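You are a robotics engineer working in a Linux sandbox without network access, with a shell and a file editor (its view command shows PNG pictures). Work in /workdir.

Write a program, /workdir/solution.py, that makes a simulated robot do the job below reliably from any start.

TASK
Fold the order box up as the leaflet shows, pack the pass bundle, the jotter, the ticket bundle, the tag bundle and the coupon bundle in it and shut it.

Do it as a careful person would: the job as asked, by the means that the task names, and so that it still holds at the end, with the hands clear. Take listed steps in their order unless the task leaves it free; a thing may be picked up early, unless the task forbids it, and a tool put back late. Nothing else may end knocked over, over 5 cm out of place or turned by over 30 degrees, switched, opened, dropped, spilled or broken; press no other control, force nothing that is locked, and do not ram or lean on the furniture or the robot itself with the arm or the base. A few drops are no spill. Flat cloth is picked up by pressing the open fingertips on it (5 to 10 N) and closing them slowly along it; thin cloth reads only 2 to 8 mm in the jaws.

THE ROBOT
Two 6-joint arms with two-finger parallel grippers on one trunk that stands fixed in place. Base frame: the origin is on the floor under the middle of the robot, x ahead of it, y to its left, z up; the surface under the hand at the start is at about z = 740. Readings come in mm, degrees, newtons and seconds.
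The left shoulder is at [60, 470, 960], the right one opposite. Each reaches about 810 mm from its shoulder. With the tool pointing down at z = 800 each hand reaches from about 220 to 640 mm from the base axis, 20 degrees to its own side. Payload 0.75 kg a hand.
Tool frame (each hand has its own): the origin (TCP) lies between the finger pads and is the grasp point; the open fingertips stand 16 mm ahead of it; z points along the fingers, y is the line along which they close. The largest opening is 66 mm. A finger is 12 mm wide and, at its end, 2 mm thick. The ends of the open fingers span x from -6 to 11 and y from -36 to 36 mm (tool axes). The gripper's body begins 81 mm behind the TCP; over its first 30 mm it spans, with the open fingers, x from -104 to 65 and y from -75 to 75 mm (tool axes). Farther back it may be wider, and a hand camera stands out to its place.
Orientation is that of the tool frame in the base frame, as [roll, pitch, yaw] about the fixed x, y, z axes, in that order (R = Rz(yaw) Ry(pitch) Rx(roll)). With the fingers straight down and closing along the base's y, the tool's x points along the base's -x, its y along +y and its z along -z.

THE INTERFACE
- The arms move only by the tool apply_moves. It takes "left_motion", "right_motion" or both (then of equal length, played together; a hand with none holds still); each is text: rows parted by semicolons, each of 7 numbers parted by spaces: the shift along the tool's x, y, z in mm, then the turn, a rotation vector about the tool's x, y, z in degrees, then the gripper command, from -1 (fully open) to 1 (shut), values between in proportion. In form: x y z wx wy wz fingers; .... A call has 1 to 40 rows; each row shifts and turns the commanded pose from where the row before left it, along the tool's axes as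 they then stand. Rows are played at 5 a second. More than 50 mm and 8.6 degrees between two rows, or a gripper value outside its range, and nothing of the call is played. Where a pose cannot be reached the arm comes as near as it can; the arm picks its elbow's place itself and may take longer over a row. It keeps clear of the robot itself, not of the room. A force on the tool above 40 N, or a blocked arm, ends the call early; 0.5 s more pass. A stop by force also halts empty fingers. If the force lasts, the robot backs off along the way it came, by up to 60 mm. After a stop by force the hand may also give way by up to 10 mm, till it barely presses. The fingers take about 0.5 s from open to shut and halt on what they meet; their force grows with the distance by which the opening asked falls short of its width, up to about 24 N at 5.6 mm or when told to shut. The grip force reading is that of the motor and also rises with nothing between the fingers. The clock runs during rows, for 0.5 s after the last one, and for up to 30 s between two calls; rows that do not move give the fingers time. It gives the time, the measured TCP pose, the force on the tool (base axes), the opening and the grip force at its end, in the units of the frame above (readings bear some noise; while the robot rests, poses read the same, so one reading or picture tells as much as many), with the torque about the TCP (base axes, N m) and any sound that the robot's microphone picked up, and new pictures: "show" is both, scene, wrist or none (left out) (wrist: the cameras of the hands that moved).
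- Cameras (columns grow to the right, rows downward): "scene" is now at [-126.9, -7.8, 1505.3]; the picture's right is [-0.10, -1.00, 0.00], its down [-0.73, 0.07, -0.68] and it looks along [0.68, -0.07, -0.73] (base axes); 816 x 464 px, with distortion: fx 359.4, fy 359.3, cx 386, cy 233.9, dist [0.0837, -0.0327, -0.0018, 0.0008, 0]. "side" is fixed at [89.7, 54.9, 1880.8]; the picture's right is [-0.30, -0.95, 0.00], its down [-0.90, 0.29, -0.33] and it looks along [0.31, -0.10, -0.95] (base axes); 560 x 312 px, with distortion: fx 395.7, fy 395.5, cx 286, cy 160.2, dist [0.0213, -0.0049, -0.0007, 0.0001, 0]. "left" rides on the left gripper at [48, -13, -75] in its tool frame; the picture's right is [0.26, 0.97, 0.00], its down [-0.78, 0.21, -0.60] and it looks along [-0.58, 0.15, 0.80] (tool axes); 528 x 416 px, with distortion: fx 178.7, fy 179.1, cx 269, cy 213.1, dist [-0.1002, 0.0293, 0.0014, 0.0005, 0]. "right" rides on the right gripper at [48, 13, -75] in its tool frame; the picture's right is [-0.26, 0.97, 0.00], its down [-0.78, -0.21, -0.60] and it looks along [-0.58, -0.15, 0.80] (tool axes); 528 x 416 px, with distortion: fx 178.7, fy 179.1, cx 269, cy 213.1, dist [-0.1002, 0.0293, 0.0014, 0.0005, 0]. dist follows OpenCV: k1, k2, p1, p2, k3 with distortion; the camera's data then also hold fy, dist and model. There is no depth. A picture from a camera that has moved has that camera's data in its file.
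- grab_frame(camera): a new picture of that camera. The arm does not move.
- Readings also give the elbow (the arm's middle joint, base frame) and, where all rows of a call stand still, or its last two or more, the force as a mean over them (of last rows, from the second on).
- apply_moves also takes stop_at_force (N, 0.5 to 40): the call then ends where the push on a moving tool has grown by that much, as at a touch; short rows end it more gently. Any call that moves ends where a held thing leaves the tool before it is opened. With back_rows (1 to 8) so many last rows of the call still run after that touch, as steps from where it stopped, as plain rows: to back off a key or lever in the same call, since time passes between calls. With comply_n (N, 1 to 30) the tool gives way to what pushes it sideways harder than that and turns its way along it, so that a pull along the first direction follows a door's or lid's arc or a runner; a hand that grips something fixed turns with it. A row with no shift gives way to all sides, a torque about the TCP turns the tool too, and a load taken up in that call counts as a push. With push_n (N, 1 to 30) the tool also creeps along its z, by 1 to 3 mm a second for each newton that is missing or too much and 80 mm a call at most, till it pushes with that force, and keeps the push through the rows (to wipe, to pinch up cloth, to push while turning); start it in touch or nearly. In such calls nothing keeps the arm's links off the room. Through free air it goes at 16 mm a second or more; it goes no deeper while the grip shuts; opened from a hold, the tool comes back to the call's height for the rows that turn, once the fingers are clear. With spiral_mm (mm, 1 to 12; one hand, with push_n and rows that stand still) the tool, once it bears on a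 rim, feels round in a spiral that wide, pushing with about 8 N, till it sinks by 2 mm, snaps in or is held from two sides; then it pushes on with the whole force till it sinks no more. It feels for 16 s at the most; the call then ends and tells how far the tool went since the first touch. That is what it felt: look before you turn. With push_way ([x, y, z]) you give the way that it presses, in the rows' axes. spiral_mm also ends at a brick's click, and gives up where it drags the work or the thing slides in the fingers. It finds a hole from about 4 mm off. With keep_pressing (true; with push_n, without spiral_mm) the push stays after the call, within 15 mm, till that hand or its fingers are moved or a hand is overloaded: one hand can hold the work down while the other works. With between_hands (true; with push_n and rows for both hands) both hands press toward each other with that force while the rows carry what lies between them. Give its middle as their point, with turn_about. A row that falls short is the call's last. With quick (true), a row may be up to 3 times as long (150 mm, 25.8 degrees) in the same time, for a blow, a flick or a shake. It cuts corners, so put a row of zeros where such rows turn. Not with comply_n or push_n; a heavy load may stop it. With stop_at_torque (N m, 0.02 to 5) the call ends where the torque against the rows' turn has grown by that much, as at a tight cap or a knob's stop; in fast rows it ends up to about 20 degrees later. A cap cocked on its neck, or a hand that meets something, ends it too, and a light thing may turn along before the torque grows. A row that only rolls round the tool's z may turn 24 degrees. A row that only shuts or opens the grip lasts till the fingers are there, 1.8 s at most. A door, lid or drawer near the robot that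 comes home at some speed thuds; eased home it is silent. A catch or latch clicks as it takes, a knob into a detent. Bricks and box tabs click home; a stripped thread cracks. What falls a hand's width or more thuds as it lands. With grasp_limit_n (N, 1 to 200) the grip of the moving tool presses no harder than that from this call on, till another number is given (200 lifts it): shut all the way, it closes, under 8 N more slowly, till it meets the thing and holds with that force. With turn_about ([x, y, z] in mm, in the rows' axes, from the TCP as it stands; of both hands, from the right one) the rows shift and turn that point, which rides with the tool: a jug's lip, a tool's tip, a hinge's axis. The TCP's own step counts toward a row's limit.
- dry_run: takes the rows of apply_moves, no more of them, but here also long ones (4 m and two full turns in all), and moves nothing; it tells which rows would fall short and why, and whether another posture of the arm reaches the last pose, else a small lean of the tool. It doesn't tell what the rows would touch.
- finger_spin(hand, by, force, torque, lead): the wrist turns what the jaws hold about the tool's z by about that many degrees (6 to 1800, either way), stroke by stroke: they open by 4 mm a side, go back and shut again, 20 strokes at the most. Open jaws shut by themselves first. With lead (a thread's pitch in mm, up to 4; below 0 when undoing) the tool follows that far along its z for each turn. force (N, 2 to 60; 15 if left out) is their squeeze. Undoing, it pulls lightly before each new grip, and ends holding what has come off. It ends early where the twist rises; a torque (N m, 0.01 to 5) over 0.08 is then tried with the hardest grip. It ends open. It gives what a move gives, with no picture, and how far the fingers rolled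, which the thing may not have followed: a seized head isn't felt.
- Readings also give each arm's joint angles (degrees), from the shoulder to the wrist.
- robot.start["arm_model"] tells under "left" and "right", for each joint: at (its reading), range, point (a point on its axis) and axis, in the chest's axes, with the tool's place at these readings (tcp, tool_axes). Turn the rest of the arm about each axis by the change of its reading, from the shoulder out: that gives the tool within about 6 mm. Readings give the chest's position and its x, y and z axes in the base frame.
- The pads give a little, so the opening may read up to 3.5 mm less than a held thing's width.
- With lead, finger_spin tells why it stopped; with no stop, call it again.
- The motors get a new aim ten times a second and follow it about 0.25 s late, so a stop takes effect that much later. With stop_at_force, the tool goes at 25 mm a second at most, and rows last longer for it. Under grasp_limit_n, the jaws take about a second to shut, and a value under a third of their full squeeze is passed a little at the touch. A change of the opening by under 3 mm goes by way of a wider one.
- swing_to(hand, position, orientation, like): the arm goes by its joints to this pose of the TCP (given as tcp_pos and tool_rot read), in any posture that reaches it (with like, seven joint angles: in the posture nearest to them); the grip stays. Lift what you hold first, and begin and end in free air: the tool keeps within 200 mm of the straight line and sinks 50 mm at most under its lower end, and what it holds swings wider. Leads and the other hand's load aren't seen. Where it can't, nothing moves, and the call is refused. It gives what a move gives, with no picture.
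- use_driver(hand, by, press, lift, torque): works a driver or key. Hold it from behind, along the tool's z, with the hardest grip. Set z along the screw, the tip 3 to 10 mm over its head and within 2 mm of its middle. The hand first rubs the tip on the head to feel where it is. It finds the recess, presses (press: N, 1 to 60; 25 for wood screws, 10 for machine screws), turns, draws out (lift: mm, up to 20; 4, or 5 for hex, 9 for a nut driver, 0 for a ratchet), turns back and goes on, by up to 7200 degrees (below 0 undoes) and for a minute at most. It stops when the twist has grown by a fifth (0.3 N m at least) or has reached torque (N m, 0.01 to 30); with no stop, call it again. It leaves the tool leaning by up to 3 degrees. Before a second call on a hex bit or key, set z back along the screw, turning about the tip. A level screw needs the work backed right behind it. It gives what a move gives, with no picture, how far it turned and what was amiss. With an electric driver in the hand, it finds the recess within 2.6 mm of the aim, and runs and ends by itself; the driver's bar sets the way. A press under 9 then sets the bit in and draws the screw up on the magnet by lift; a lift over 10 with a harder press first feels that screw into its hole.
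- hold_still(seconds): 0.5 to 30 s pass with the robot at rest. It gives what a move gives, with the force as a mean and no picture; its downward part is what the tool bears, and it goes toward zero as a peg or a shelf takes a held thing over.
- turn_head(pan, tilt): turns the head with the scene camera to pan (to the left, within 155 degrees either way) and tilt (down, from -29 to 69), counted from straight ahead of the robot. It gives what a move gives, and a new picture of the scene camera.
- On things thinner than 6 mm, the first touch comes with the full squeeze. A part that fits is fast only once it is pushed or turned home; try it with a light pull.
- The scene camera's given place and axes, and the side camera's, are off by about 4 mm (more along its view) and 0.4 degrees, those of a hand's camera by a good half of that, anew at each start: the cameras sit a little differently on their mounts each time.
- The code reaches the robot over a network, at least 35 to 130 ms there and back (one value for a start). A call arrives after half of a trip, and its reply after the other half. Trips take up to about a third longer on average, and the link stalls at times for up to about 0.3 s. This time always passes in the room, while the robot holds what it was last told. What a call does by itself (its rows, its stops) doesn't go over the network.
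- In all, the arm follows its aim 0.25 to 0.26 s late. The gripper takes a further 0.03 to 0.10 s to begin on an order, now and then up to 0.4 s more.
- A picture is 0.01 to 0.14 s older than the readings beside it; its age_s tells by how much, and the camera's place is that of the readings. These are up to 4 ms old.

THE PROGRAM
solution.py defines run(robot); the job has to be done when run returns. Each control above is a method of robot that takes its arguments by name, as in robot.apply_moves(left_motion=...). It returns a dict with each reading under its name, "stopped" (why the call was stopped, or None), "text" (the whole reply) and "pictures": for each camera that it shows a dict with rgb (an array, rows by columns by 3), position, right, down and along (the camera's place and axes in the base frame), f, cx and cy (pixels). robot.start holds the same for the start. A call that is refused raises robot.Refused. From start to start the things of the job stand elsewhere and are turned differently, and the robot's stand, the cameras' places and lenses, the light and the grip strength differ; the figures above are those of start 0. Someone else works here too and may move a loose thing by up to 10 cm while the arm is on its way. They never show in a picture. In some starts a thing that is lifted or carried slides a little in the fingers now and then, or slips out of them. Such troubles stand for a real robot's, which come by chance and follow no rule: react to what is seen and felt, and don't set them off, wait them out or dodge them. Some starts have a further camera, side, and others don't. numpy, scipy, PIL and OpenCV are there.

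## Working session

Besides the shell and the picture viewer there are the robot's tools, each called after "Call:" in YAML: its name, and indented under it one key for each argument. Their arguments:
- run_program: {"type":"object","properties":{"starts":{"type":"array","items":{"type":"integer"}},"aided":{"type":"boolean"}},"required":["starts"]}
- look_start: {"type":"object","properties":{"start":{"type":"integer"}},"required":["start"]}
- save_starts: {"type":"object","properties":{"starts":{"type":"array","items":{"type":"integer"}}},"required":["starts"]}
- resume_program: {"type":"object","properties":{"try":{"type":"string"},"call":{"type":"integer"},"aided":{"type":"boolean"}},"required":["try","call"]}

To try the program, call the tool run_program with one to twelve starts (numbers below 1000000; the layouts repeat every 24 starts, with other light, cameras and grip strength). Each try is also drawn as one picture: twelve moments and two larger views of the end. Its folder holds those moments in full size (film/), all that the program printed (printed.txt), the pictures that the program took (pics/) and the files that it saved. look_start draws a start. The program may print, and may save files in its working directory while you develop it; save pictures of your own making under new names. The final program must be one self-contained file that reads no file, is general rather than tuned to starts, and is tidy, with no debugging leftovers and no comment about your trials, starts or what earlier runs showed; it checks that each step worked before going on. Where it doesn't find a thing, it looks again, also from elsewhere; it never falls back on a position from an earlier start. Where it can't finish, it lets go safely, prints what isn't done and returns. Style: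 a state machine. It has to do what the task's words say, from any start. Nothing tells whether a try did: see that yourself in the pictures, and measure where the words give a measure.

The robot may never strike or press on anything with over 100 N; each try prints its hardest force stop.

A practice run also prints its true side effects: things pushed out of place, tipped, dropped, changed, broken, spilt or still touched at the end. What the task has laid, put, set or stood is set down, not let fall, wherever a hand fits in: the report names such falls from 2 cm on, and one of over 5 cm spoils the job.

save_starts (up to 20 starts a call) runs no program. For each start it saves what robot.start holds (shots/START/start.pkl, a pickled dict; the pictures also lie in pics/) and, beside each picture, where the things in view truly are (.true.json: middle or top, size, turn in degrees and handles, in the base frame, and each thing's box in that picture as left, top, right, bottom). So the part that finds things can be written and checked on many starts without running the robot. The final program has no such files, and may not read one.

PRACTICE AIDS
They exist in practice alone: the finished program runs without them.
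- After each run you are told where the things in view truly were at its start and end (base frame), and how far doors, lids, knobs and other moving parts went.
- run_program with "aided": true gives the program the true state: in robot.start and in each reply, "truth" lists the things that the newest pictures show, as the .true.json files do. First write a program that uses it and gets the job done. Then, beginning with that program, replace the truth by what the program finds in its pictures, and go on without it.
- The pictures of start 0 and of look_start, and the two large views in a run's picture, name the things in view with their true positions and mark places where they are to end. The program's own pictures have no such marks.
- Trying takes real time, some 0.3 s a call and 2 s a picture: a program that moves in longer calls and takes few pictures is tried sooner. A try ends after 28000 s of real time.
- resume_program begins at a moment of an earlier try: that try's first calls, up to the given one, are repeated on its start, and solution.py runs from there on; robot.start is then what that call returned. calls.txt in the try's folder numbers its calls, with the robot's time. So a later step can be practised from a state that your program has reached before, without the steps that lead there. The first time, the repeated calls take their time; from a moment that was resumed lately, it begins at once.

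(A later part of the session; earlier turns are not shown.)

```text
truly, at the start (base frame, mm): order box middle [388.0, 69.0, 741.0], turned -161.0 degrees; pass bundle middle [326.0, 441.0, 748.0], turned -39.0 degrees; order box inside top [389.0, 67.0, 743.0], turned -161.0 degrees; jotter middle [283.0, 308.0, 748.0], turned 119.0 degrees; ticket bundle middle [255.0, -315.0, 748.0], turned -77.0 degrees; tag bundle middle [542.0, -436.0, 748.0], turned -45.0 degrees; coupon bundle middle [386.0, -413.0, 748.0], turned -86.0 degrees; order box front wall middle [350.0, 180.0, 741.0], turned to -0.0 degrees (shut 90.0, open 0.0); order box wall top middle [341.0, 207.0, 741.0], turned to -0.0 degrees (shut 90.0, open 0.0); order box left side middle [504.0, 108.0, 741.0], turned to 0.0 degrees (shut 90.0, open 0.0); order box left front ear middle [466.0, 219.0, 741.0], turned to -0.0 degrees (shut 90.0, open 0.0); order box inner wall middle [332.0, 234.0, 741.0], turned to -0.0 degrees (shut 90.0, open 0.0); order box right side middle [273.0, 29.0, 741.0], turned to 0.0 degrees (shut 90.0, open 0.0); order box right front ear middle [235.0, 141.0, 741.0], turned to -0.0 degrees (shut 90.0, open 0.0); order box back wall middle [426.0, -42.0, 741.0], turned to -0.0 degrees (shut 90.0, open 0.0); order box left back ear middle [541.0, -2.0, 741.0], turned to 0.0 degrees (shut 90.0, open 0.0)
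truly, at the end (base frame, mm): order box middle [416.0, 7.0, 741.0], turned -174.0 degrees; pass bundle middle [453.0, 30.0, 751.0], turned -85.0 degrees; order box inside top [416.0, 5.0, 743.0], turned -174.0 degrees; jotter middle [453.0, 28.0, 767.0], turned 98.0 degrees; ticket bundle middle [372.0, 22.0, 751.0], turned -84.0 degrees; tag bundle middle [369.0, 25.0, 767.0], turned -84.0 degrees; coupon bundle middle [416.0, -53.0, 751.0], turned 5.0 degrees; order box wall top middle [407.0, 95.0, 792.0], turned to 94.8 degrees (shut 90.0, open 0.0); order box right back ear middle [357.0, -88.0, 767.0], turned to 89.5 degrees (shut 90.0, open 0.0); order box front wall middle [406.0, 98.0, 767.0], turned to 89.5 degrees (shut 90.0, open 0.0); order box right front ear middle [340.0, 88.0, 767.0], turned to 89.6 degrees (shut 90.0, open 0.0); order box inner wall middle [407.0, 91.0, 767.0], turned to 84.4 degrees (shut 90.0, open 0.0); order box back wall middle [425.0, -85.0, 767.0], turned to 87.6 degrees (shut 90.0, open 0.0); order box lid flap middle [407.0, 87.0, 765.0], turned to 85.1 degrees (shut 90.0, open 0.0); order box left front ear middle [474.0, 102.0, 767.0], turned to 89.6 degrees (shut 90.0, open 0.0)
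truly, parts that move: order box front wall turns from 90 (shut) to 0 (open) degrees: -0 at the start, -0.2 to 90.6 on the way, 89.5 at the end; order box wall top turns from 90 (shut) to 0 (open) degrees: -0 at the start, -0 to 123.1 on the way, 94.8 at the end; order box left side turns from 90 (shut) to 0 (open) degrees: 0 at the start, 0 to 153.6 on the way, 89.8 at the end; order box left front ear turns from 90 (shut) to 0 (open) degrees: -0 at the start, -54.5 to 142.9 on the way, 89.6 at the end; order box inner wall turns from 90 (shut) to 0 (open) degrees: -0 at the start, -1.2 to 108.6 on the way, 84.4 at the end; order box right side turns from 90 (shut) to 0 (open) degrees: 0 at the start, 0 to 155.8 on the way, 89.8 at the end; order box right front ear turns from 90 (shut) to 0 (open) degrees: -0 at the start, -61.6 to 145.9 on the way, 89.6 at the end; order box back wall turns from 90 (shut) to 0 (open) degrees: -0 at the start, -0.1 to 90.5 on the way, 87.6 at the end

start 128: the program ran to its end; ended at 1046 s after 507 calls; force stops 0; side effects: none; picture: runs/109_start128/film.png
truly, at the start (base frame, mm): order box middle [322.0, -22.0, 741.0], turned -177.0 degrees; pass bundle middle [350.0, 387.0, 748.0], turned -53.0 degrees; order box inside top [322.0, -24.0, 743.0], turned -177.0 degrees; jotter middle [378.0, 275.0, 748.0], turned -89.0 degrees; ticket bundle middle [681.0, -368.0, 748.0], turned -26.0 degrees; tag bundle middle [304.0, -474.0, 748.0], turned 176.0 degrees; coupon bundle middle [548.0, -436.0, 748.0], turned 103.0 degrees; order box left lid wing middle [446.0, -249.0, 741.0], turned to 0.0 degrees (shut 90.0, open 0.0); order box lid flap middle [340.0, -358.0, 741.0], turned to 0.0 degrees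 (shut 90.0, open 0.0); order box lid middle [334.0, -251.0, 741.0], turned to 0.0 degrees (shut 90.0, open 0.0); order box left back ear middle [450.0, -132.0, 741.0], turned to 0.0 degrees (shut 90.0, open 0.0); order box back wall middle [328.0, -139.0, 741.0], turned to -0.0 degrees (shut 90.0, open 0.0); order box front wall middle [316.0, 95.0, 741.0], turned to -0.0 degrees (shut 90.0, open 0.0); order box wall top middle [314.0, 124.0, 741.0], turned to -0.0 degrees (shut 90.0, open 0.0); order box right lid wing middle [223.0, -260.0, 741.0], turned to 0.0 degrees (shut 90.0, open 0.0); order box right front ear middle [194.0, 89.0, 741.0], turned to -0.0 degrees (shut 90.0, open 0.0)
truly, at the end (base frame, mm): order box middle [402.0, 6.0, 741.0], turned -174.0 degrees; pass bundle middle [438.0, 27.0, 751.0], turned -84.0 degrees; order box inside top [402.0, 5.0, 743.0], turned -174.0 degrees; jotter middle [439.0, 26.0, 767.0], turned -87.0 degrees; ticket bundle middle [359.0, 21.0, 751.0], turned -84.0 degrees; tag bundle middle [358.0, 21.0, 767.0], turned 95.0 degrees; coupon bundle middle [405.0, -53.0, 751.0], turned 5.0 degrees; order box wall top middle [393.0, 94.0, 792.0], turned to 94.6 degrees (shut 90.0, open 0.0); order box front wall middle [393.0, 98.0, 767.0], turned to 89.5 degrees (shut 90.0, open 0.0); order box right back ear middle [343.0, -88.0, 767.0], turned to 89.5 degrees (shut 90.0, open 0.0); order box right front ear middle [326.0, 88.0, 767.0], turned to 89.6 degrees (shut 90.0, open 0.0); order box inner wall middle [394.0, 91.0, 767.0], turned to 84.6 degrees (shut 90.0, open 0.0); order box lid flap middle [394.0, 86.0, 765.0], turned to 85.2 degrees (shut 90.0, open 0.0); order box back wall middle [411.0, -86.0, 767.0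], turned to 87.7 degrees (shut 90.0, open 0.0); order box left front ear middle [460.0, 101.0, 767.0], turned to 89.6 degrees (shut 90.0, open 0.0)
truly, parts that move: order box left lid wing turns from 90 (shut) to 0 (open) degrees: 0 at the start, 0 to 149.1 on the way, 87.8 at the end; order box lid flap turns from 90 (shut) to 0 (open) degrees: 0 at the start, -35 to 99.7 on the way, 85.2 at the end; order box lid turns from 90 (shut) to 0 (open) degrees: 0 at the start, -0.2 to 94.5 on the way, 94.5 at the end; order box left back ear turns from 90 (shut) to 0 (open) degrees: 0 at the start, -27.7 to 145.7 on the way, 85.5 at the end; order box back wall turns from 90 (shut) to 0 (open) degrees: -0 at the start, -0.3 to 90.5 on the way, 87.7 at the end; order box front wall turns from 90 (shut) to 0 (open) degrees: -0 at the start, -0.2 to 90.6 on the way, 89.5 at the end; order box wall top turns from 90 (shut) to 0 (open) degrees: -0 at the start, -0 to 122.3 on the way, 94.6 at the end; order box right lid wing turns from 90 (shut) to 0 (open) degrees: 0 at the start, 0 to 151.8 on the way, 88.3 at the end

start 129: the program ran to its end; ended at 1051 s after 514 calls; force stops 0; side effects: none; picture: runs/109_start129/film.png
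truly, at the start (base frame, mm): order box middle [379.0, 79.0, 741.0], turned -161.0 degrees; pass bundle middle [345.0, 397.0, 748.0], turned 38.0 degrees; order box inside top [380.0, 78.0, 743.0], turned -161.0 degrees; jotter middle [472.0, 413.0, 748.0], turned 24.0 degrees; ticket bundle middle [321.0, -290.0, 748.0], turned 169.0 degrees; tag bundle middle [460.0, -398.0, 748.0], turned 91.0 degrees; coupon bundle middle [645.0, -343.0, 748.0], turned 11.0 degrees; order box front wall middle [341.0, 190.0, 741.0], turned to -0.0 degrees (shut 90.0, open 0.0); order box wall top middle [331.0, 217.0, 741.0], turned to -0.0 degrees (shut 90.0, open 0.0); order box inner wall middle [322.0, 244.0, 741.0], turned to -0.0 degrees (shut 90.0, open 0.0); order box left front ear middle [456.0, 230.0, 741.0], turned to -0.0 degrees (shut 90.0, open 0.0); order box left side middle [495.0, 119.0, 741.0], turned to 0.0 degrees (shut 90.0, open 0.0); order box right front ear middle [226.0, 150.0, 741.0], turned to -0.0 degrees (shut 90.0, open 0.0); order box right lid wing middle [350.0, -177.0, 741.0], turned to 0.0 degrees (shut 90.0, open 0.0); order box right back ear middle [303.0, -71.0, 741.0], turned to 0.0 degrees (shut 90.0, open 0.0); order box right side middle [264.0, 39.0, 741.0], turned to 0.0 degrees (shut 90.0, open 0.0)
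truly, at the end (base frame, mm): order box middle [410.0, 5.0, 741.0], turned -174.0 degrees; pass bundle middle [447.0, 27.0, 751.0], turned -84.0 degrees; order box inside top [411.0, 4.0, 743.0], turned -174.0 degrees; jotter middle [445.0, 28.0, 767.0], turned -84.0 degrees; ticket bundle middle [365.0, 17.0, 751.0], turned 97.0 degrees; tag bundle middle [366.0, 20.0, 767.0], turned -83.0 degrees; coupon bundle middle [414.0, -55.0, 751.0], turned -174.0 degrees; order box wall top middle [401.0, 93.0, 792.0], turned to 92.8 degrees (shut 90.0, open 0.0); order box front wall middle [400.0, 97.0, 767.0], turned to 89.5 degrees (shut 90.0, open 0.0); order box right back ear middle [352.0, -90.0, 767.0], turned to 89.5 degrees (shut 90.0, open 0.0); order box right front ear middle [334.0, 86.0, 767.0], turned to 89.6 degrees (shut 90.0, open 0.0); order box inner wall middle [401.0, 90.0, 767.0], turned to 86.5 degrees (shut 90.0, open 0.0); order box lid flap middle [402.0, 85.0, 765.0], turned to 85.5 degrees (shut 90.0, open 0.0); order box left front ear middle [468.0, 101.0, 767.0], turned to 89.6 degrees (shut 90.0, open 0.0); order box back wall middle [420.0, -87.0, 767.0], turned to 88.0 degrees (shut 90.0, open 0.0)
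truly, parts that move: order box front wall turns from 90 (shut) to 0 (open) degrees: -0 at the start, -0.2 to 90.6 on the way, 89.5 at the end; order box wall top turns from 90 (shut) to 0 (open) degrees: -0 at the start, -0 to 121.9 on the way, 92.8 at the end; order box inner wall turns from 90 (shut) to 0 (open) degrees: -0 at the start, -0 to 108.9 on the way, 86.5 at the end; order box left front ear turns from 90 (shut) to 0 (open) degrees: -0 at the start, -27.8 to 144 on the way, 89.6 at the end; order box left side turns from 90 (shut) to 0 (open) degrees: 0 at the start, 0 to 148.2 on the way, 89.5 at the end; order box right front ear turns from 90 (shut) to 0 (open) degrees: -0 at the start, -59.3 to 144.8 on the way, 89.6 at the end; order box right lid wing turns from 90 (shut) to 0 (open) degrees: 0 at the start, 0 to 152.3 on the way, 88.7 at the end; order box right back ear turns from 90 (shut) to 0 (open) degrees: 0 at the start, -60.7 to 137.8 on the way, 89.5 at the end

start 130: the program ran to its end; ended at 1041 s after 523 calls; force stops 0; side effects: none; picture: runs/109_start130/film.png
truly, at the start (base frame, mm): order box middle [430.0, 64.0, 741.0], turned 155.0 degrees; pass bundle middle [372.0, 379.0, 748.0], turned 158.0 degrees; order box inside top [429.0, 62.0, 743.0], turned 155.0 degrees; jotter middle [592.0, 468.0, 748.0], turned -93.0 degrees; ticket bundle middle [301.0, -394.0, 748.0], turned -92.0 degrees; tag bundle middle [416.0, -356.0, 748.0], turned 109.0 degrees; coupon bundle middle [579.0, -182.0, 748.0], turned 176.0 degrees; order box right side middle [319.0, 115.0, 741.0], turned to 0.0 degrees (shut 90.0, open 0.0); order box lid middle [334.0, -145.0, 741.0], turned to 0.0 degrees (shut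 90.0, open 0.0); order box back wall middle [381.0, -43.0, 741.0], turned to -0.0 degrees (shut 90.0, open 0.0); order box right front ear middle [368.0, 221.0, 741.0], turned to -0.0 degrees (shut 90.0, open 0.0); order box right lid wing middle [231.0, -101.0, 741.0], turned to 0.0 degrees (shut 90.0, open 0.0); order box right back ear middle [270.0, 8.0, 741.0], turned to 0.0 degrees (shut 90.0, open 0.0); order box left lid wing middle [435.0, -195.0, 741.0], turned to 0.0 degrees (shut 90.0, open 0.0); order box left back ear middle [492.0, -94.0, 741.0], turned to 0.0 degrees (shut 90.0, open 0.0); order box front wall middle [479.0, 170.0, 741.0], turned to -0.0 degrees (shut 90.0, open 0.0)
truly, at the end (base frame, mm): order box middle [419.0, 11.0, 741.0], turned -174.0 degrees; pass bundle middle [455.0, 32.0, 751.0], turned 96.0 degrees; order box inside top [419.0, 9.0, 743.0], turned -174.0 degrees; jotter middle [454.0, 30.0, 767.0], turned 95.0 degrees; ticket bundle middle [377.0, 26.0, 751.0], turned 96.0 degrees; tag bundle middle [374.0, 26.0, 767.0], turned 96.0 degrees; coupon bundle middle [420.0, -49.0, 751.0], turned -175.0 degrees; order box wall top middle [409.0, 99.0, 792.0], turned to 94.9 degrees (shut 90.0, open 0.0); order box front wall middle [409.0, 102.0, 767.0], turned to 89.5 degrees (shut 90.0, open 0.0); order box right front ear middle [343.0, 92.0, 767.0], turned to 89.6 degrees (shut 90.0, open 0.0); order box inner wall middle [410.0, 95.0, 767.0], turned to 84.3 degrees (shut 90.0, open 0.0); order box right back ear middle [361.0, -84.0, 767.0], turned to 89.5 degrees (shut 90.0, open 0.0); order box lid flap middle [410.0, 91.0, 765.0], turned to 85.2 degrees (shut 90.0, open 0.0); order box left front ear middle [476.0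, 106.0, 767.0], turned to 89.6 degrees (shut 90.0, open 0.0); order box back wall middle [429.0, -81.0, 767.0], turned to 87.6 degrees (shut 90.0, open 0.0)
truly, parts that move: order box right side turns from 90 (shut) to 0 (open) degrees: 0 at the start, 0 to 150.7 on the way, 89.8 at the end; order box lid turns from 90 (shut) to 0 (open) degrees: 0 at the start, -0.3 to 94.5 on the way, 94.5 at the end; order box back wall turns from 90 (shut) to 0 (open) degrees: -0 at the start, -0.1 to 90.5 on the way, 87.6 at the end; order box right front ear turns from 90 (shut) to 0 (open) degrees: -0 at the start, -37.4 to 147.3 on the way, 89.6 at the end; order box right lid wing turns from 90 (shut) to 0 (open) degrees: 0 at the start, 0 to 151.6 on the way, 88.3 at the end; order box right back ear turns from 90 (shut) to 0 (open) degrees: 0 at the start, -37.8 to 137.5 on the way, 89.5 at the end; order box left lid wing turns from 90 (shut) to 0 (open) degrees: 0 at the start, 0 to 150.2 on the way, 88.2 at the end; order box left back ear turns from 90 (shut) to 0 (open) degrees: 0 at the start, -22.7 to 145.5 on the way, 85.5 at the end

start 131: the program ran to its end; ended at 1134 s after 569 calls; force stops 0; side effects: none; picture: runs/109_start131/film.png
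truly, at the start (base frame, mm): order box middle [415.0, 85.0, 741.0], turned 150.0 degrees; pass bundle middle [356.0, 373.0, 748.0], turned -15.0 degrees; order box inside top [414.0, 84.0, 743.0], turned 150.0 degrees; jotter middle [650.0, 256.0, 748.0], turned -171.0 degrees; ticket bundle middle [308.0, -334.0, 748.0], turned -156.0 degrees; tag bundle middle [460.0, -380.0, 748.0], turned 5.0 degrees; coupon bundle middle [571.0, -178.0, 748.0], turned -86.0 degrees; order box lid middle [299.0, -113.0, 741.0], turned to 0.0 degrees (shut 90.0, open 0.0); order box left lid wing middle [394.0, -172.0, 741.0], turned to 0.0 degrees (shut 90.0, open 0.0); order box right side middle [309.0, 147.0, 741.0], turned to 0.0 degrees (shut 90.0, open 0.0); order box lid flap middle [245.0, -206.0, 741.0], turned to 0.0 degrees (shut 90.0, open 0.0); order box right front ear middle [369.0, 248.0, 741.0], turned to -0.0 degrees (shut 90.0, open 0.0); order box back wall middle [355.0, -16.0, 741.0], turned to -0.0 degrees (shut 90.0, open 0.0); order box right lid wing middle [201.0, -59.0, 741.0], turned to 0.0 degrees (shut 90.0, open 0.0); order box right back ear middle [250.0, 46.0, 741.0], turned to 0.0 degrees (shut 90.0, open 0.0); order box left back ear middle [461.0, -77.0, 741.0], turned to 0.0 degrees (shut 90.0, open 0.0)
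truly, at the end (base frame, mm): order box middle [410.0, 8.0, 741.0], turned -174.0 degrees; pass bundle middle [448.0, 29.0, 751.0], turned -85.0 degrees; order box inside top [410.0, 6.0, 743.0], turned -174.0 degrees; jotter middle [449.0, 30.0, 767.0], turned -86.0 degrees; ticket bundle middle [364.0, 19.0, 751.0], turned 97.0 degrees; tag bundle middle [363.0, 30.0, 767.0], turned -84.0 degrees; order box wall top middle [401.0, 96.0, 792.0], turned to 94.7 degrees (shut 90.0, open 0.0); order box front wall middle [401.0, 99.0, 767.0], turned to 89.5 degrees (shut 90.0, open 0.0); order box right front ear middle [334.0, 89.0, 767.0], turned to 89.6 degrees (shut 90.0, open 0.0); order box right back ear middle [351.0, -87.0, 767.0], turned to 89.5 degrees (shut 90.0, open 0.0); order box inner wall middle [401.0, 92.0, 767.0], turned to 84.5 degrees (shut 90.0, open 0.0); order box lid flap middle [402.0, 88.0, 765.0], turned to 85.2 degrees (shut 90.0, open 0.0); order box left front ear middle [468.0, 103.0, 767.0], turned to 89.6 degrees (shut 90.0, open 0.0); order box back wall middle [419.0, -84.0, 767.0], turned to 87.6 degrees (shut 90.0, open 0.0)
truly, parts that move: order box lid turns from 90 (shut) to 0 (open) degrees: 0 at the start, -0.1 to 94.5 on the way, 94.5 at the end; order box left lid wing turns from 90 (shut) to 0 (open) degrees: 0 at the start, 0 to 150.8 on the way, 88 at the end; order box right side turns from 90 (shut) to 0 (open) degrees: 0 at the start, 0 to 153.3 on the way, 89.8 at the end; order box lid flap turns from 90 (shut) to 0 (open) degrees: 0 at the start, -36.7 to 99.8 on the way, 85.2 at the end; order box right front ear turns from 90 (shut) to 0 (open) degrees: -0 at the start, -55.5 to 147.9 on the way, 89.6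 at the end; order box back wall turns from 90 (shut) to 0 (open) degrees: -0 at the start, -0.1 to 90.5 on the way, 87.6 at the end; order box right lid wing turns from 90 (shut) to 0 (open) degrees: 0 at the start, 0 to 152.7 on the way, 88.5 at the end; order box right back ear turns from 90 (shut) to 0 (open) degrees: 0 at the start, -55.5 to 137.3 on the way, 89.5 at the end

start 132: the program ran to its end; ended at 1042 s after 527 calls; force stops 0; side effects: none; picture: runs/109_start132/film.png
truly, at the start (base frame, mm): order box middle [379.0, 168.0, 741.0], turned 154.0 degrees; pass bundle middle [282.0, 460.0, 748.0], turned 99.0 degrees; order box inside top [378.0, 166.0, 743.0], turned 154.0 degrees; jotter middle [580.0, 442.0, 748.0], turned 8.0 degrees; ticket bundle middle [511.0, -430.0, 748.0], turned -154.0 degrees; tag bundle middle [340.0, -268.0, 748.0], turned 53.0 degrees; coupon bundle middle [364.0, -401.0, 748.0], turned -44.0 degrees; order box left lid wing middle [379.0, -90.0, 741.0], turned to 0.0 degrees (shut 90.0, open 0.0); order box wall top middle [442.0, 300.0, 741.0], turned to -0.0 degrees (shut 90.0, open 0.0); order box front wall middle [430.0, 274.0, 741.0], turned to -0.0 degrees (shut 90.0, open 0.0); order box inner wall middle [455.0, 325.0, 741.0], turned to -0.0 degrees (shut 90.0, open 0.0); order box lid middle [279.0, -39.0, 741.0], turned to 0.0 degrees (shut 90.0, open 0.0); order box lid flap middle [232.0, -135.0, 741.0], turned to 0.0 degrees (shut 90.0, open 0.0); order box right front ear middle [320.0, 327.0, 741.0], turned to -0.0 degrees (shut 90.0, open 0.0); order box left back ear middle [438.0, 10.0, 741.0], turned to 0.0 degrees (shut 90.0, open 0.0); order box left front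 ear middle [540.0, 221.0, 741.0], turned to -0.0 degrees (shut 90.0, open 0.0)
truly, at the end (base frame, mm): order box middle [412.0, 6.0, 741.0], turned -174.0 degrees; pass bundle middle [449.0, 30.0, 751.0], turned -85.0 degrees; order box inside top [412.0, 5.0, 743.0], turned -174.0 degrees; jotter middle [448.0, 29.0, 767.0], turned -84.0 degrees; ticket bundle middle [366.0, 21.0, 751.0], turned 96.0 degrees; tag bundle middle [365.0, 21.0, 767.0], turned -84.0 degrees; coupon bundle middle [413.0, -53.0, 751.0], turned -174.0 degrees; order box wall top middle [403.0, 94.0, 792.0], turned to 94.8 degrees (shut 90.0, open 0.0); order box front wall middle [402.0, 98.0, 767.0], turned to 89.5 degrees (shut 90.0, open 0.0); order box right front ear middle [336.0, 87.0, 767.0], turned to 89.6 degrees (shut 90.0, open 0.0); order box right back ear middle [354.0, -89.0, 767.0], turned to 89.5 degrees (shut 90.0, open 0.0); order box inner wall middle [403.0, 91.0, 767.0], turned to 84.4 degrees (shut 90.0, open 0.0); order box lid flap middle [404.0, 86.0, 765.0], turned to 85.2 degrees (shut 90.0, open 0.0); order box left front ear middle [470.0, 101.0, 767.0], turned to 89.6 degrees (shut 90.0, open 0.0); order box back wall middle [422.0, -86.0, 767.0], turned to 87.6 degrees (shut 90.0, open 0.0)
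truly, parts that move: order box left lid wing turns from 90 (shut) to 0 (open) degrees: 0 at the start, 0 to 151.4 on the way, 88.8 at the end; order box wall top turns from 90 (shut) to 0 (open) degrees: -0 at the start, -0 to 125.2 on the way, 94.8 at the end; order box front wall turns from 90 (shut) to 0 (open) degrees: -0 at the start, -0.2 to 90.7 on the way, 89.5 at the end; order box inner wall turns from 90 (shut) to 0 (open) degrees: -0 at the start, -2.3 to 108.3 on the way, 84.4 at the end; order box lid turns from 90 (shut) to 0 (open) degrees: 0 at the start, -0.2 to 94.5 on the way, 94.5 at the end; order box lid flap turns from 90 (shut) to 0 (open) degrees: 0 at the start, -35.3 to 105 on the way, 85.2 at the end; order box right front ear turns from 90 (shut) to 0 (open) degrees: -0 at the start, -51.9 to 145.5 on the way, 89.6 at the end; order box left back ear turns from 90 (shut) to 0 (open) degrees: 0 at the start, -34.4 to 145 on the way, 85.4 at the end

start 133: the program ran to its end; ended at 1063 s after 515 calls; force stops 1, the hardest at 43 N; side effects: none; picture: runs/109_start133/film.png
truly, at the start (base frame, mm): order box middle [396.0, 129.0, 741.0], turned -156.0 degrees; pass bundle middle [280.0, 387.0, 748.0], turned 17.0 degrees; order box inside top [396.0, 128.0, 743.0], turned -156.0 degrees; jotter middle [457.0, 434.0, 748.0], turned -136.0 degrees; ticket bundle middle [475.0, -329.0, 748.0], turned 22.0 degrees; tag bundle middle [335.0, -487.0, 748.0], turned -35.0 degrees; coupon bundle middle [631.0, -307.0, 748.0], turned 104.0 degrees; order box right lid wing middle [388.0, -129.0, 741.0], turned to 0.0 degrees (shut 90.0, open 0.0); order box right back ear middle [332.0, -27.0, 741.0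], turned to 0.0 degrees (shut 90.0, open 0.0); order box front wall middle [348.0, 236.0, 741.0], turned to -0.0 degrees (shut 90.0, open 0.0); order box wall top middle [336.0, 263.0, 741.0], turned to -0.0 degrees (shut 90.0, open 0.0); order box left side middle [507.0, 179.0, 741.0], turned to 0.0 degrees (shut 90.0, open 0.0); order box right side middle [284.0, 80.0, 741.0], turned to 0.0 degrees (shut 90.0, open 0.0); order box inner wall middle [325.0, 289.0, 741.0], turned to 0.0 degrees (shut 90.0, open 0.0); order box lid middle [489.0, -80.0, 741.0], turned to 0.0 degrees (shut 90.0, open 0.0); order box left front ear middle [459.0, 286.0, 741.0], turned to -0.0 degrees (shut 90.0, open 0.0)
truly, at the end (base frame, mm): order box middle [411.0, 10.0, 741.0], turned -174.0 degrees; pass bundle middle [449.0, 33.0, 751.0], turned -85.0 degrees; order box inside top [411.0, 9.0, 743.0], turned -174.0 degrees; jotter middle [449.0, 35.0, 767.0], turned 97.0 degrees; ticket bundle middle [366.0, 24.0, 751.0], turned -84.0 degrees; tag bundle middle [365.0, 26.0, 767.0], turned -84.0 degrees; coupon bundle middle [413.0, -50.0, 751.0], turned 6.0 degrees; order box wall top middle [402.0, 98.0, 792.0], turned to 94.8 degrees (shut 90.0, open 0.0); order box front wall middle [401.0, 102.0, 767.0], turned to 89.5 degrees (shut 90.0, open 0.0); order box right front ear middle [335.0, 91.0, 767.0], turned to 89.6 degrees (shut 90.0, open 0.0); order box inner wall middle [402.0, 95.0, 767.0], turned to 84.4 degrees (shut 90.0, open 0.0); order box right back ear middle [353.0, -85.0, 767.0], turned to 89.5 degrees (shut 90.0, open 0.0); order box lid flap middle [403.0, 90.0, 765.0], turned to 85.2 degrees (shut 90.0, open 0.0); order box left front ear middle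 [469.0, 105.0, 767.0], turned to 89.6 degrees (shut 90.0, open 0.0); order box back wall middle [421.0, -82.0, 767.0], turned to 87.6 degrees (shut 90.0, open 0.0)
truly, parts that move: order box right lid wing turns from 90 (shut) to 0 (open) degrees: 0 at the start, 0 to 149.9 on the way, 88 at the end; order box right back ear turns from 90 (shut) to 0 (open) degrees: 0 at the start, -43.6 to 138.4 on the way, 89.5 at the end; order box front wall turns from 90 (shut) to 0 (open) degrees: -0 at the start, -0.2 to 90.6 on the way, 89.5 at the end; order box wall top turns from 90 (shut) to 0 (open) degrees: -0 at the start, -0 to 119.8 on the way, 94.8 at the end; order box left side turns from 90 (shut) to 0 (open) degrees: 0 at the start, 0 to 146.2 on the way, 89.8 at the end; order box right side turns from 90 (shut) to 0 (open) degrees: 0 at the start, 0 to 152 on the way, 89.8 at the end; order box inner wall turns from 90 (shut) to 0 (open) degrees: 0 at the start, 0 to 108.5 on the way, 84.4 at the end; order box lid turns from 90 (shut) to 0 (open) degrees: 0 at the start, -0.2 to 94.5 on the way, 94.5 at the end

start 134: the program ran to its end; ended at 1061 s after 518 calls; force stops 0; side effects: none; picture: runs/109_start134/film.png
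truly, at the start (base frame, mm): order box middle [349.0, 162.0, 741.0], turned -174.0 degrees; pass bundle middle [260.0, 431.0, 748.0], turned 115.0 degrees; order box inside top [349.0, 160.0, 743.0], turned -174.0 degrees; jotter middle [567.0, 387.0, 748.0], turned 113.0 degrees; ticket bundle middle [351.0, -279.0, 748.0], turned 145.0 degrees; tag bundle middle [445.0, -409.0, 748.0], turned 76.0 degrees; coupon bundle middle [625.0, -249.0, 748.0], turned 113.0 degrees; order box right lid wing middle [263.0, -82.0, 741.0], turned to 0.0 degrees (shut 90.0, open 0.0); order box front wall middle [336.0, 278.0, 741.0], turned to -0.0 degrees (shut 90.0, open 0.0); order box right back ear middle [241.0, 32.0, 741.0], turned to 0.0 degrees (shut 90.0, open 0.0); order box wall top middle [333.0, 307.0, 741.0], turned to -0.0 degrees (shut 90.0, open 0.0); order box lid middle [374.0, -66.0, 741.0], turned to 0.0 degrees (shut 90.0, open 0.0); order box inner wall middle [330.0, 335.0, 741.0], turned to -0.0 degrees (shut 90.0, open 0.0); order box left side middle [471.0, 175.0, 741.0], turned to 0.0 degrees (shut 90.0, open 0.0); order box left front ear middle [458.0, 292.0, 741.0], turned to -0.0 degrees (shut 90.0, open 0.0); order box back wall middle [362.0, 45.0, 741.0], turned to -0.0 degrees (shut 90.0, open 0.0)
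truly, at the end (base frame, mm): order box middle [402.0, 6.0, 741.0], turned -174.0 degrees; pass bundle middle [440.0, 26.0, 751.0], turned 96.0 degrees; order box inside top [402.0, 4.0, 743.0], turned -174.0 degrees; jotter middle [438.0, 27.0, 767.0], turned -86.0 degrees; ticket bundle middle [357.0, 16.0, 751.0], turned 96.0 degrees; tag bundle middle [358.0, 22.0, 767.0], turned -84.0 degrees; coupon bundle middle [402.0, -57.0, 751.0], turned -175.0 degrees; order box wall top middle [393.0, 93.0, 792.0], turned to 93.9 degrees (shut 90.0, open 0.0); order box front wall middle [392.0, 97.0, 767.0], turned to 89.5 degrees (shut 90.0, open 0.0); order box right back ear middle [344.0, -90.0, 767.0], turned to 89.4 degrees (shut 90.0, open 0.0); order box right front ear middle [326.0, 86.0, 767.0], turned to 89.6 degrees (shut 90.0, open 0.0); order box inner wall middle [393.0, 90.0, 767.0], turned to 86.5 degrees (shut 90.0, open 0.0); order box lid flap middle [393.0, 86.0, 765.0], turned to 83.8 degrees (shut 90.0, open 0.0); order box left front ear middle [460.0, 101.0, 767.0], turned to 89.6 degrees (shut 90.0, open 0.0); order box back wall middle [412.0, -87.0, 767.0], turned to 87.6 degrees (shut 90.0, open 0.0)
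truly, parts that move: order box right lid wing turns from 90 (shut) to 0 (open) degrees: 0 at the start, 0 to 149.6 on the way, 88 at the end; order box front wall turns from 90 (shut) to 0 (open) degrees: -0 at the start, -0.2 to 90.6 on the way, 89.5 at the end; order box right back ear turns from 90 (shut) to 0 (open) degrees: 0 at the start, -62.7 to 137.8 on the way, 89.4 at the end; order box wall top turns from 90 (shut) to 0 (open) degrees: -0 at the start, -0 to 124 on the way, 93.9 at the end; order box lid turns from 90 (shut) to 0 (open) degrees: 0 at the start, -0.2 to 94.5 on the way, 94.5 at the end; order box inner wall turns from 90 (shut) to 0 (open) degrees: -0 at the start, -2 to 108.9 on the way, 86.5 at the end; order box left side turns from 90 (shut) to 0 (open) degrees: 0 at the start, 0 to 144.5 on the way, 89.5 at the end; order box left front ear turns from 90 (shut) to 0 (open) degrees: -0 at the start, -23 to 145.1 on the way, 89.6 at the end

start 135: the program ran to its end; ended at 1014 s after 492 calls; force stops 0; side effects: none; picture: runs/109_start135/film.png
truly, at the start (base frame, mm): order box middle [465.0, 72.0, 741.0], turned -175.0 degrees; pass bundle middle [376.0, 459.0, 748.0], turned 115.0 degrees; order box inside top [465.0, 70.0, 743.0], turned -175.0 degrees; jotter middle [515.0, 382.0, 748.0], turned -151.0 degrees; ticket bundle middle [559.0, -406.0, 748.0], turned -77.0 degrees; tag bundle middle [312.0, -468.0, 748.0], turned 70.0 degrees; coupon bundle middle [345.0, -328.0, 748.0], turned 119.0 degrees; order box right lid wing middle [375.0, -170.0, 741.0], turned to 0.0 degrees (shut 90.0, open 0.0); order box lid middle [486.0, -156.0, 741.0], turned to 0.0 degrees (shut 90.0, open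 0.0); order box lid flap middle [496.0, -263.0, 741.0], turned to 0.0 degrees (shut 90.0, open 0.0); order box right back ear middle [354.0, -56.0, 741.0], turned to 0.0 degrees (shut 90.0, open 0.0); order box back wall middle [476.0, -45.0, 741.0], turned to -0.0 degrees (shut 90.0, open 0.0); order box right side middle [343.0, 60.0, 741.0], turned to 0.0 degrees (shut 90.0, open 0.0); order box right front ear middle [332.0, 177.0, 741.0], turned to -0.0 degrees (shut 90.0, open 0.0); order box left lid wing middle [598.0, -149.0, 741.0], turned to 0.0 degrees (shut 90.0, open 0.0); order box front wall middle [454.0, 189.0, 741.0], turned to -0.0 degrees (shut 90.0, open 0.0)
truly, at the end (base frame, mm): order box middle [420.0, 15.0, 741.0], turned -174.0 degrees; pass bundle middle [458.0, 38.0, 751.0], turned -83.0 degrees; order box inside top [420.0, 13.0, 743.0], turned -174.0 degrees; jotter middle [457.0, 39.0, 767.0], turned 100.0 degrees; ticket bundle middle [377.0, 27.0, 751.0], turned -84.0 degrees; tag bundle middle [373.0, 32.0, 767.0], turned 97.0 degrees; coupon bundle middle [425.0, -48.0, 751.0], turned 6.0 degrees; order box wall top middle [410.0, 103.0, 792.0], turned to 94.8 degrees (shut 90.0, open 0.0); order box front wall middle [410.0, 106.0, 767.0], turned to 89.5 degrees (shut 90.0, open 0.0); order box right front ear middle [343.0, 95.0, 767.0], turned to 89.6 degrees (shut 90.0, open 0.0); order box inner wall middle [411.0, 99.0, 767.0], turned to 84.4 degrees (shut 90.0, open 0.0); order box lid flap middle [411.0, 94.0, 765.0], turned to 85.2 degrees (shut 90.0, open 0.0); order box right back ear middle [362.0, -81.0, 767.0], turned to 89.5 degrees (shut 90.0, open 0.0); order box left front ear middle [477.0, 110.0, 767.0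], turned to 89.6 degrees (shut 90.0, open 0.0); order box back wall middle [430.0, -77.0, 767.0], turned to 87.6 degrees (shut 90.0, open 0.0)
truly, parts that move: order box right lid wing turns from 90 (shut) to 0 (open) degrees: 0 at the start, 0 to 151.8 on the way, 88.3 at the end; order box lid turns from 90 (shut) to 0 (open) degrees: 0 at the start, -0.1 to 94.5 on the way, 94.5 at the end; order box lid flap turns from 90 (shut) to 0 (open) degrees: 0 at the start, -34.4 to 99.3 on the way, 85.2 at the end; order box right back ear turns from 90 (shut) to 0 (open) degrees: 0 at the start, -44.9 to 140 on the way, 89.5 at the end; order box back wall turns from 90 (shut) to 0 (open) degrees: -0 at the start, -0.2 to 90.5 on the way, 87.6 at the end; order box right side turns from 90 (shut) to 0 (open) degrees: 0 at the start, 0 to 152.4 on the way, 89.8 at the end; order box right front ear turns from 90 (shut) to 0 (open) degrees: -0 at the start, -44.5 to 145.8 on the way, 89.6 at the end; order box left lid wing turns from 90 (shut) to 0 (open) degrees: 0 at the start, 0 to 149.5 on the way, 88 at the end
```

```bash
cd /workdir && for d in runs/109_*; do echo -n "$d: "; cat $d/printed.txt | head -3 | tr '\n' ' '; echo; done; ls runs/109_start126/pics | tail -14 | tr '\n' ' '; echo; ls runs/109_start131/pics | tail -14| tr '\n' ' '; echo; cat dev/mm.py; ls runs/109_start133; grep -v "apply_moves$\|grab_frame$" runs/109_start133/calls.txt | head
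```

```text
runs/109_start124: 
runs/109_start125: 
runs/109_start126: 
runs/109_start127: 
runs/109_start128: 
runs/109_start129: 
runs/109_start130: 
runs/109_start131: 
runs/109_start132: 
runs/109_start133: 
runs/109_start134: 
runs/109_start135: 
562_scene.json 562_scene.png 563_left.json 563_left.png 564_right.json 564_right.png 566_scene.json 566_scene.png 578_scene.json 578_scene.png 579_left.json 579_left.png 580_right.json 580_right.png 
580_scene.json 580_scene.png 581_left.json 581_left.png 582_right.json 582_right.png 584_scene.json 584_scene.png 596_scene.json 596_scene.png 597_left.json 597_left.png 598_right.json 598_right.png 
#!/usr/bin/env python3
"""mm.py DIR 313s 315r ... : montage of a tidy run's pictures"""
import sys,glob
from PIL import Image, ImageDraw
d=sys.argv[1]; crop=(260,150,560,375); S=(400,300); cols=4; ims=[]
for n in sys.argv[2:]:
    if n.startswith('crop='): crop=tuple(map(int,n[5:].split(','))); continue
    if n.startswith('cols='): cols=int(n[5:]); continue
    if n.startswith('size='): S=tuple(map(int,n[5:].split(','))); continue
    cam={'s':'scene','l':'left','r':'right'}[n[-1]]
    im=Image.open(f'{d}/pics/{int(n[:-1]):03d}_{cam}.png').convert('RGB')
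    im=im.crop(crop) if cam=='scene' else im.rotate(180)
    im=im.resize(S,Image.LANCZOS).point(lambda v:int(255*(v/255)**0.8)); ImageDraw.Draw(im).text((3,3),n,fill=(255,0,0)); ims.append(im)
W=Image.new('RGB',(S[0]*min(cols,len(ims)),S[1]*((len(ims)+cols-1)//cols)))
for i,im in enumerate(ims): W.paste(im,(i%cols*S[0],i//cols*S[1]))
W.save('/workdir/pics/m.png')
calls.txt
film
film.png
pics
printed.txt
solution.py
1 1.5 s swing_to
2 3.1 s swing_to
370 765.4 s swing_to
372 766.9 s swing_to
```

View /workdir/runs/109_start131/film.png

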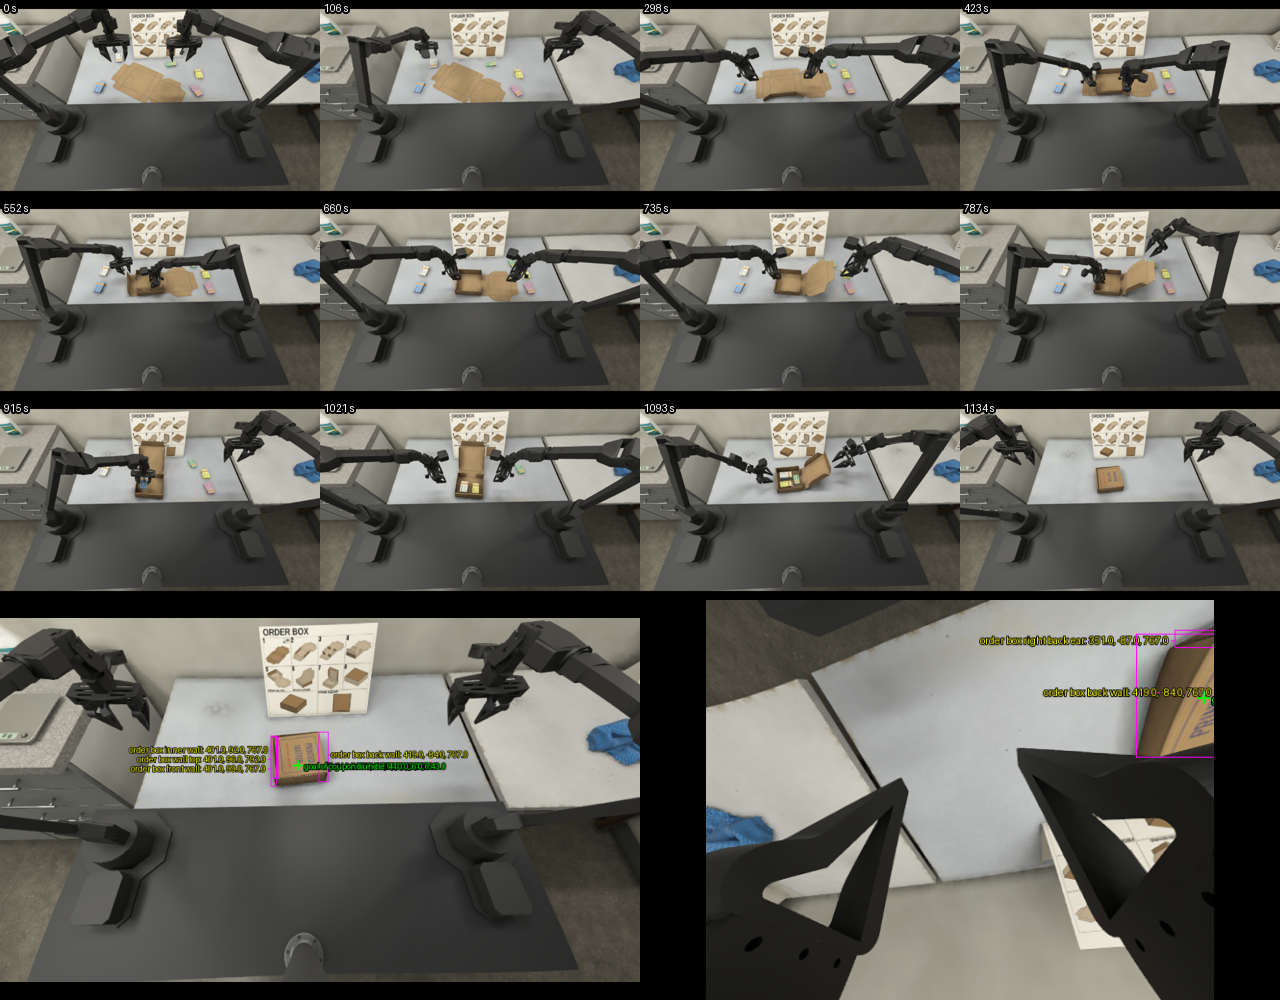

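```bash
cd /workdir && python3 - <<'E'
import glob
from PIL import Image, ImageDraw
ims=[]
for d in sorted(glob.glob('runs/109_*')):
    s=sorted(glob.glob(d+'/pics/*_scene.png'))
    for f in (s[-3],s[-1]):
        im=Image.open(f).convert('RGB').crop((270,150,510,330)).resize((320,240),Image.LANCZOS).point(lambda v:int(255*(v/255)**0.8))
        ImageDraw.Draw(im).text((3,3),d[-3:]+' '+f.split('/')[-1][:3],fill=(255,0,0)); ims.append(im)
W=Image.new('RGB',(320*6,240*4))
for i,im in enumerate(ims): W.paste(im,(i%6*320,i//6*240))
W.save('pics/all109.png')
E
sed -n 355,380p runs/109_start133/calls.txt | tr '\n' ';'; ls runs/109_start133/pics/ | grep png | awk -F_ '$1>370 && $1<420' | tr '\n' ' '
```

```text
355 741.4 s apply_moves;356 746.9 s apply_moves;357 746.9 s grab_frame;358 747.0 s grab_frame;359 747.1 s grab_frame;360 752.1 s apply_moves;361 752.1 s grab_frame;362 754.3 s apply_moves;363 756.2 s apply_moves;364 758.0 s apply_moves;365 759.2 s apply_moves;366 761.2 s apply_moves;367 762.4 s apply_moves;368 763.6 s apply_moves;369 764.6 s apply_moves;370 765.4 s swing_to;371 766.1 s apply_moves;372 766.9 s swing_to;373 770.9 s apply_moves;374 771.0 s grab_frame;375 771.1 s grab_frame;376 771.2 s grab_frame;377 775.6 s apply_moves;378 775.7 s grab_frame;379 789.5 s apply_moves;380 789.5 s grab_frame;371_left.png 372_right.png 375_scene.png 385_scene.png 386_left.png 387_right.png 389_left.png 402_scene.png 403_left.png 404_right.png 406_scene.png 408_left.png 414_left.png 416_scene.png 
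```

View /workdir/pics/all109.png

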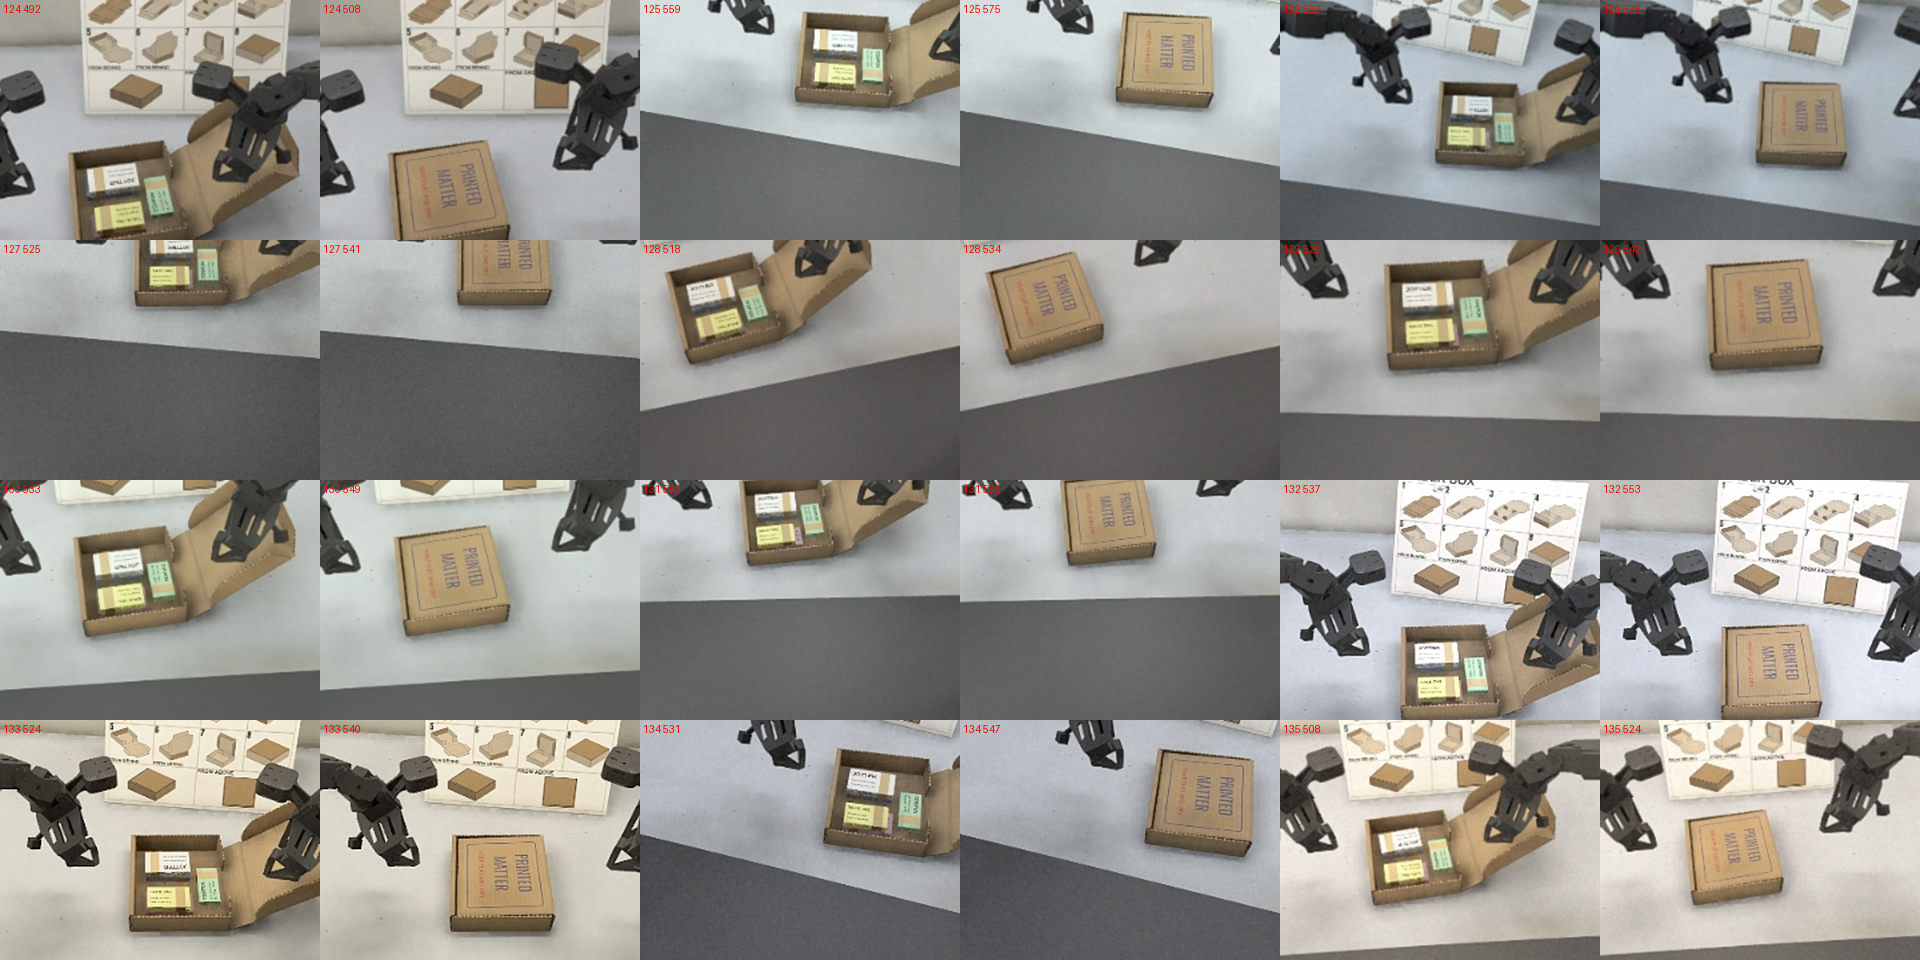

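```bash
cd /workdir && python3 dev/mm.py runs/109_start133 crop=250,170,550,395 370s 375s 385s 402s 371l 372r 386l 387r; sed -n 325,364p runs/109_start133/calls.txt | awk '{printf "%s %s %s; ",$1,$2,substr($4,1,4)}'
```

```text
325 666.6 appl; 326 668.1 appl; 327 674.4 appl; 328 674.5 grab; 329 674.5 grab; 330 674.6 grab; 331 681.6 appl; 332 681.6 grab; 333 684.1 appl; 334 687.5 appl; 335 696.1 appl; 336 699.3 appl; 337 701.7 appl; 338 703.1 appl; 339 704.4 appl; 340 706.0 appl; 341 712.3 appl; 342 712.4 grab; 343 712.5 grab; 344 712.6 grab; 345 716.2 appl; 346 719.6 appl; 347 719.6 grab; 348 721.7 appl; 349 723.1 appl; 350 731.5 appl; 351 733.3 appl; 352 734.5 appl; 353 735.6 appl; 354 739.8 appl; 355 741.4 appl; 356 746.9 appl; 357 746.9 grab; 358 747.0 grab; 359 747.1 grab; 360 752.1 appl; 361 752.1 grab; 362 754.3 appl; 363 756.2 appl; 364 758.0 appl; 
```

View /workdir/pics/m.png

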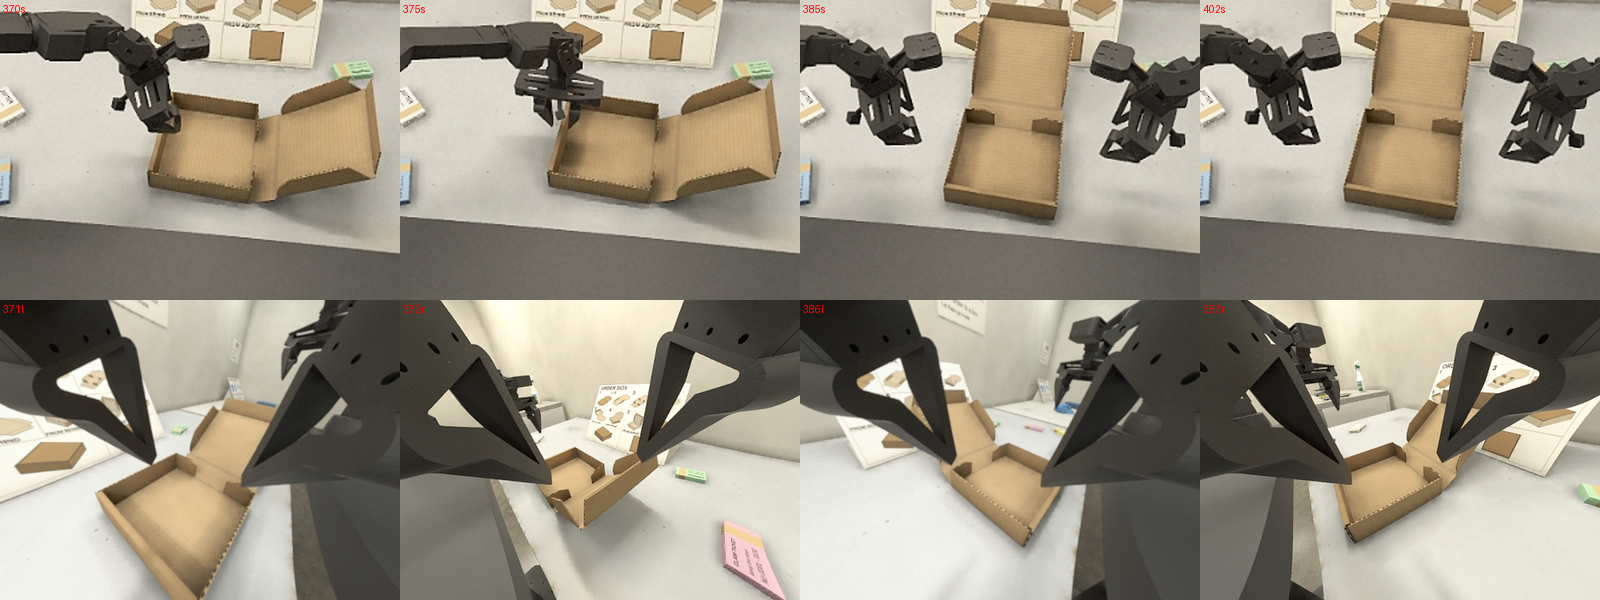

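```bash
cd /workdir && python3 dev/mm.py runs/109_start133 crop=130,170,430,395 385s 402s 406s 389l 408l 414l cols=3 size=528,416
```

```text
(no output)
```

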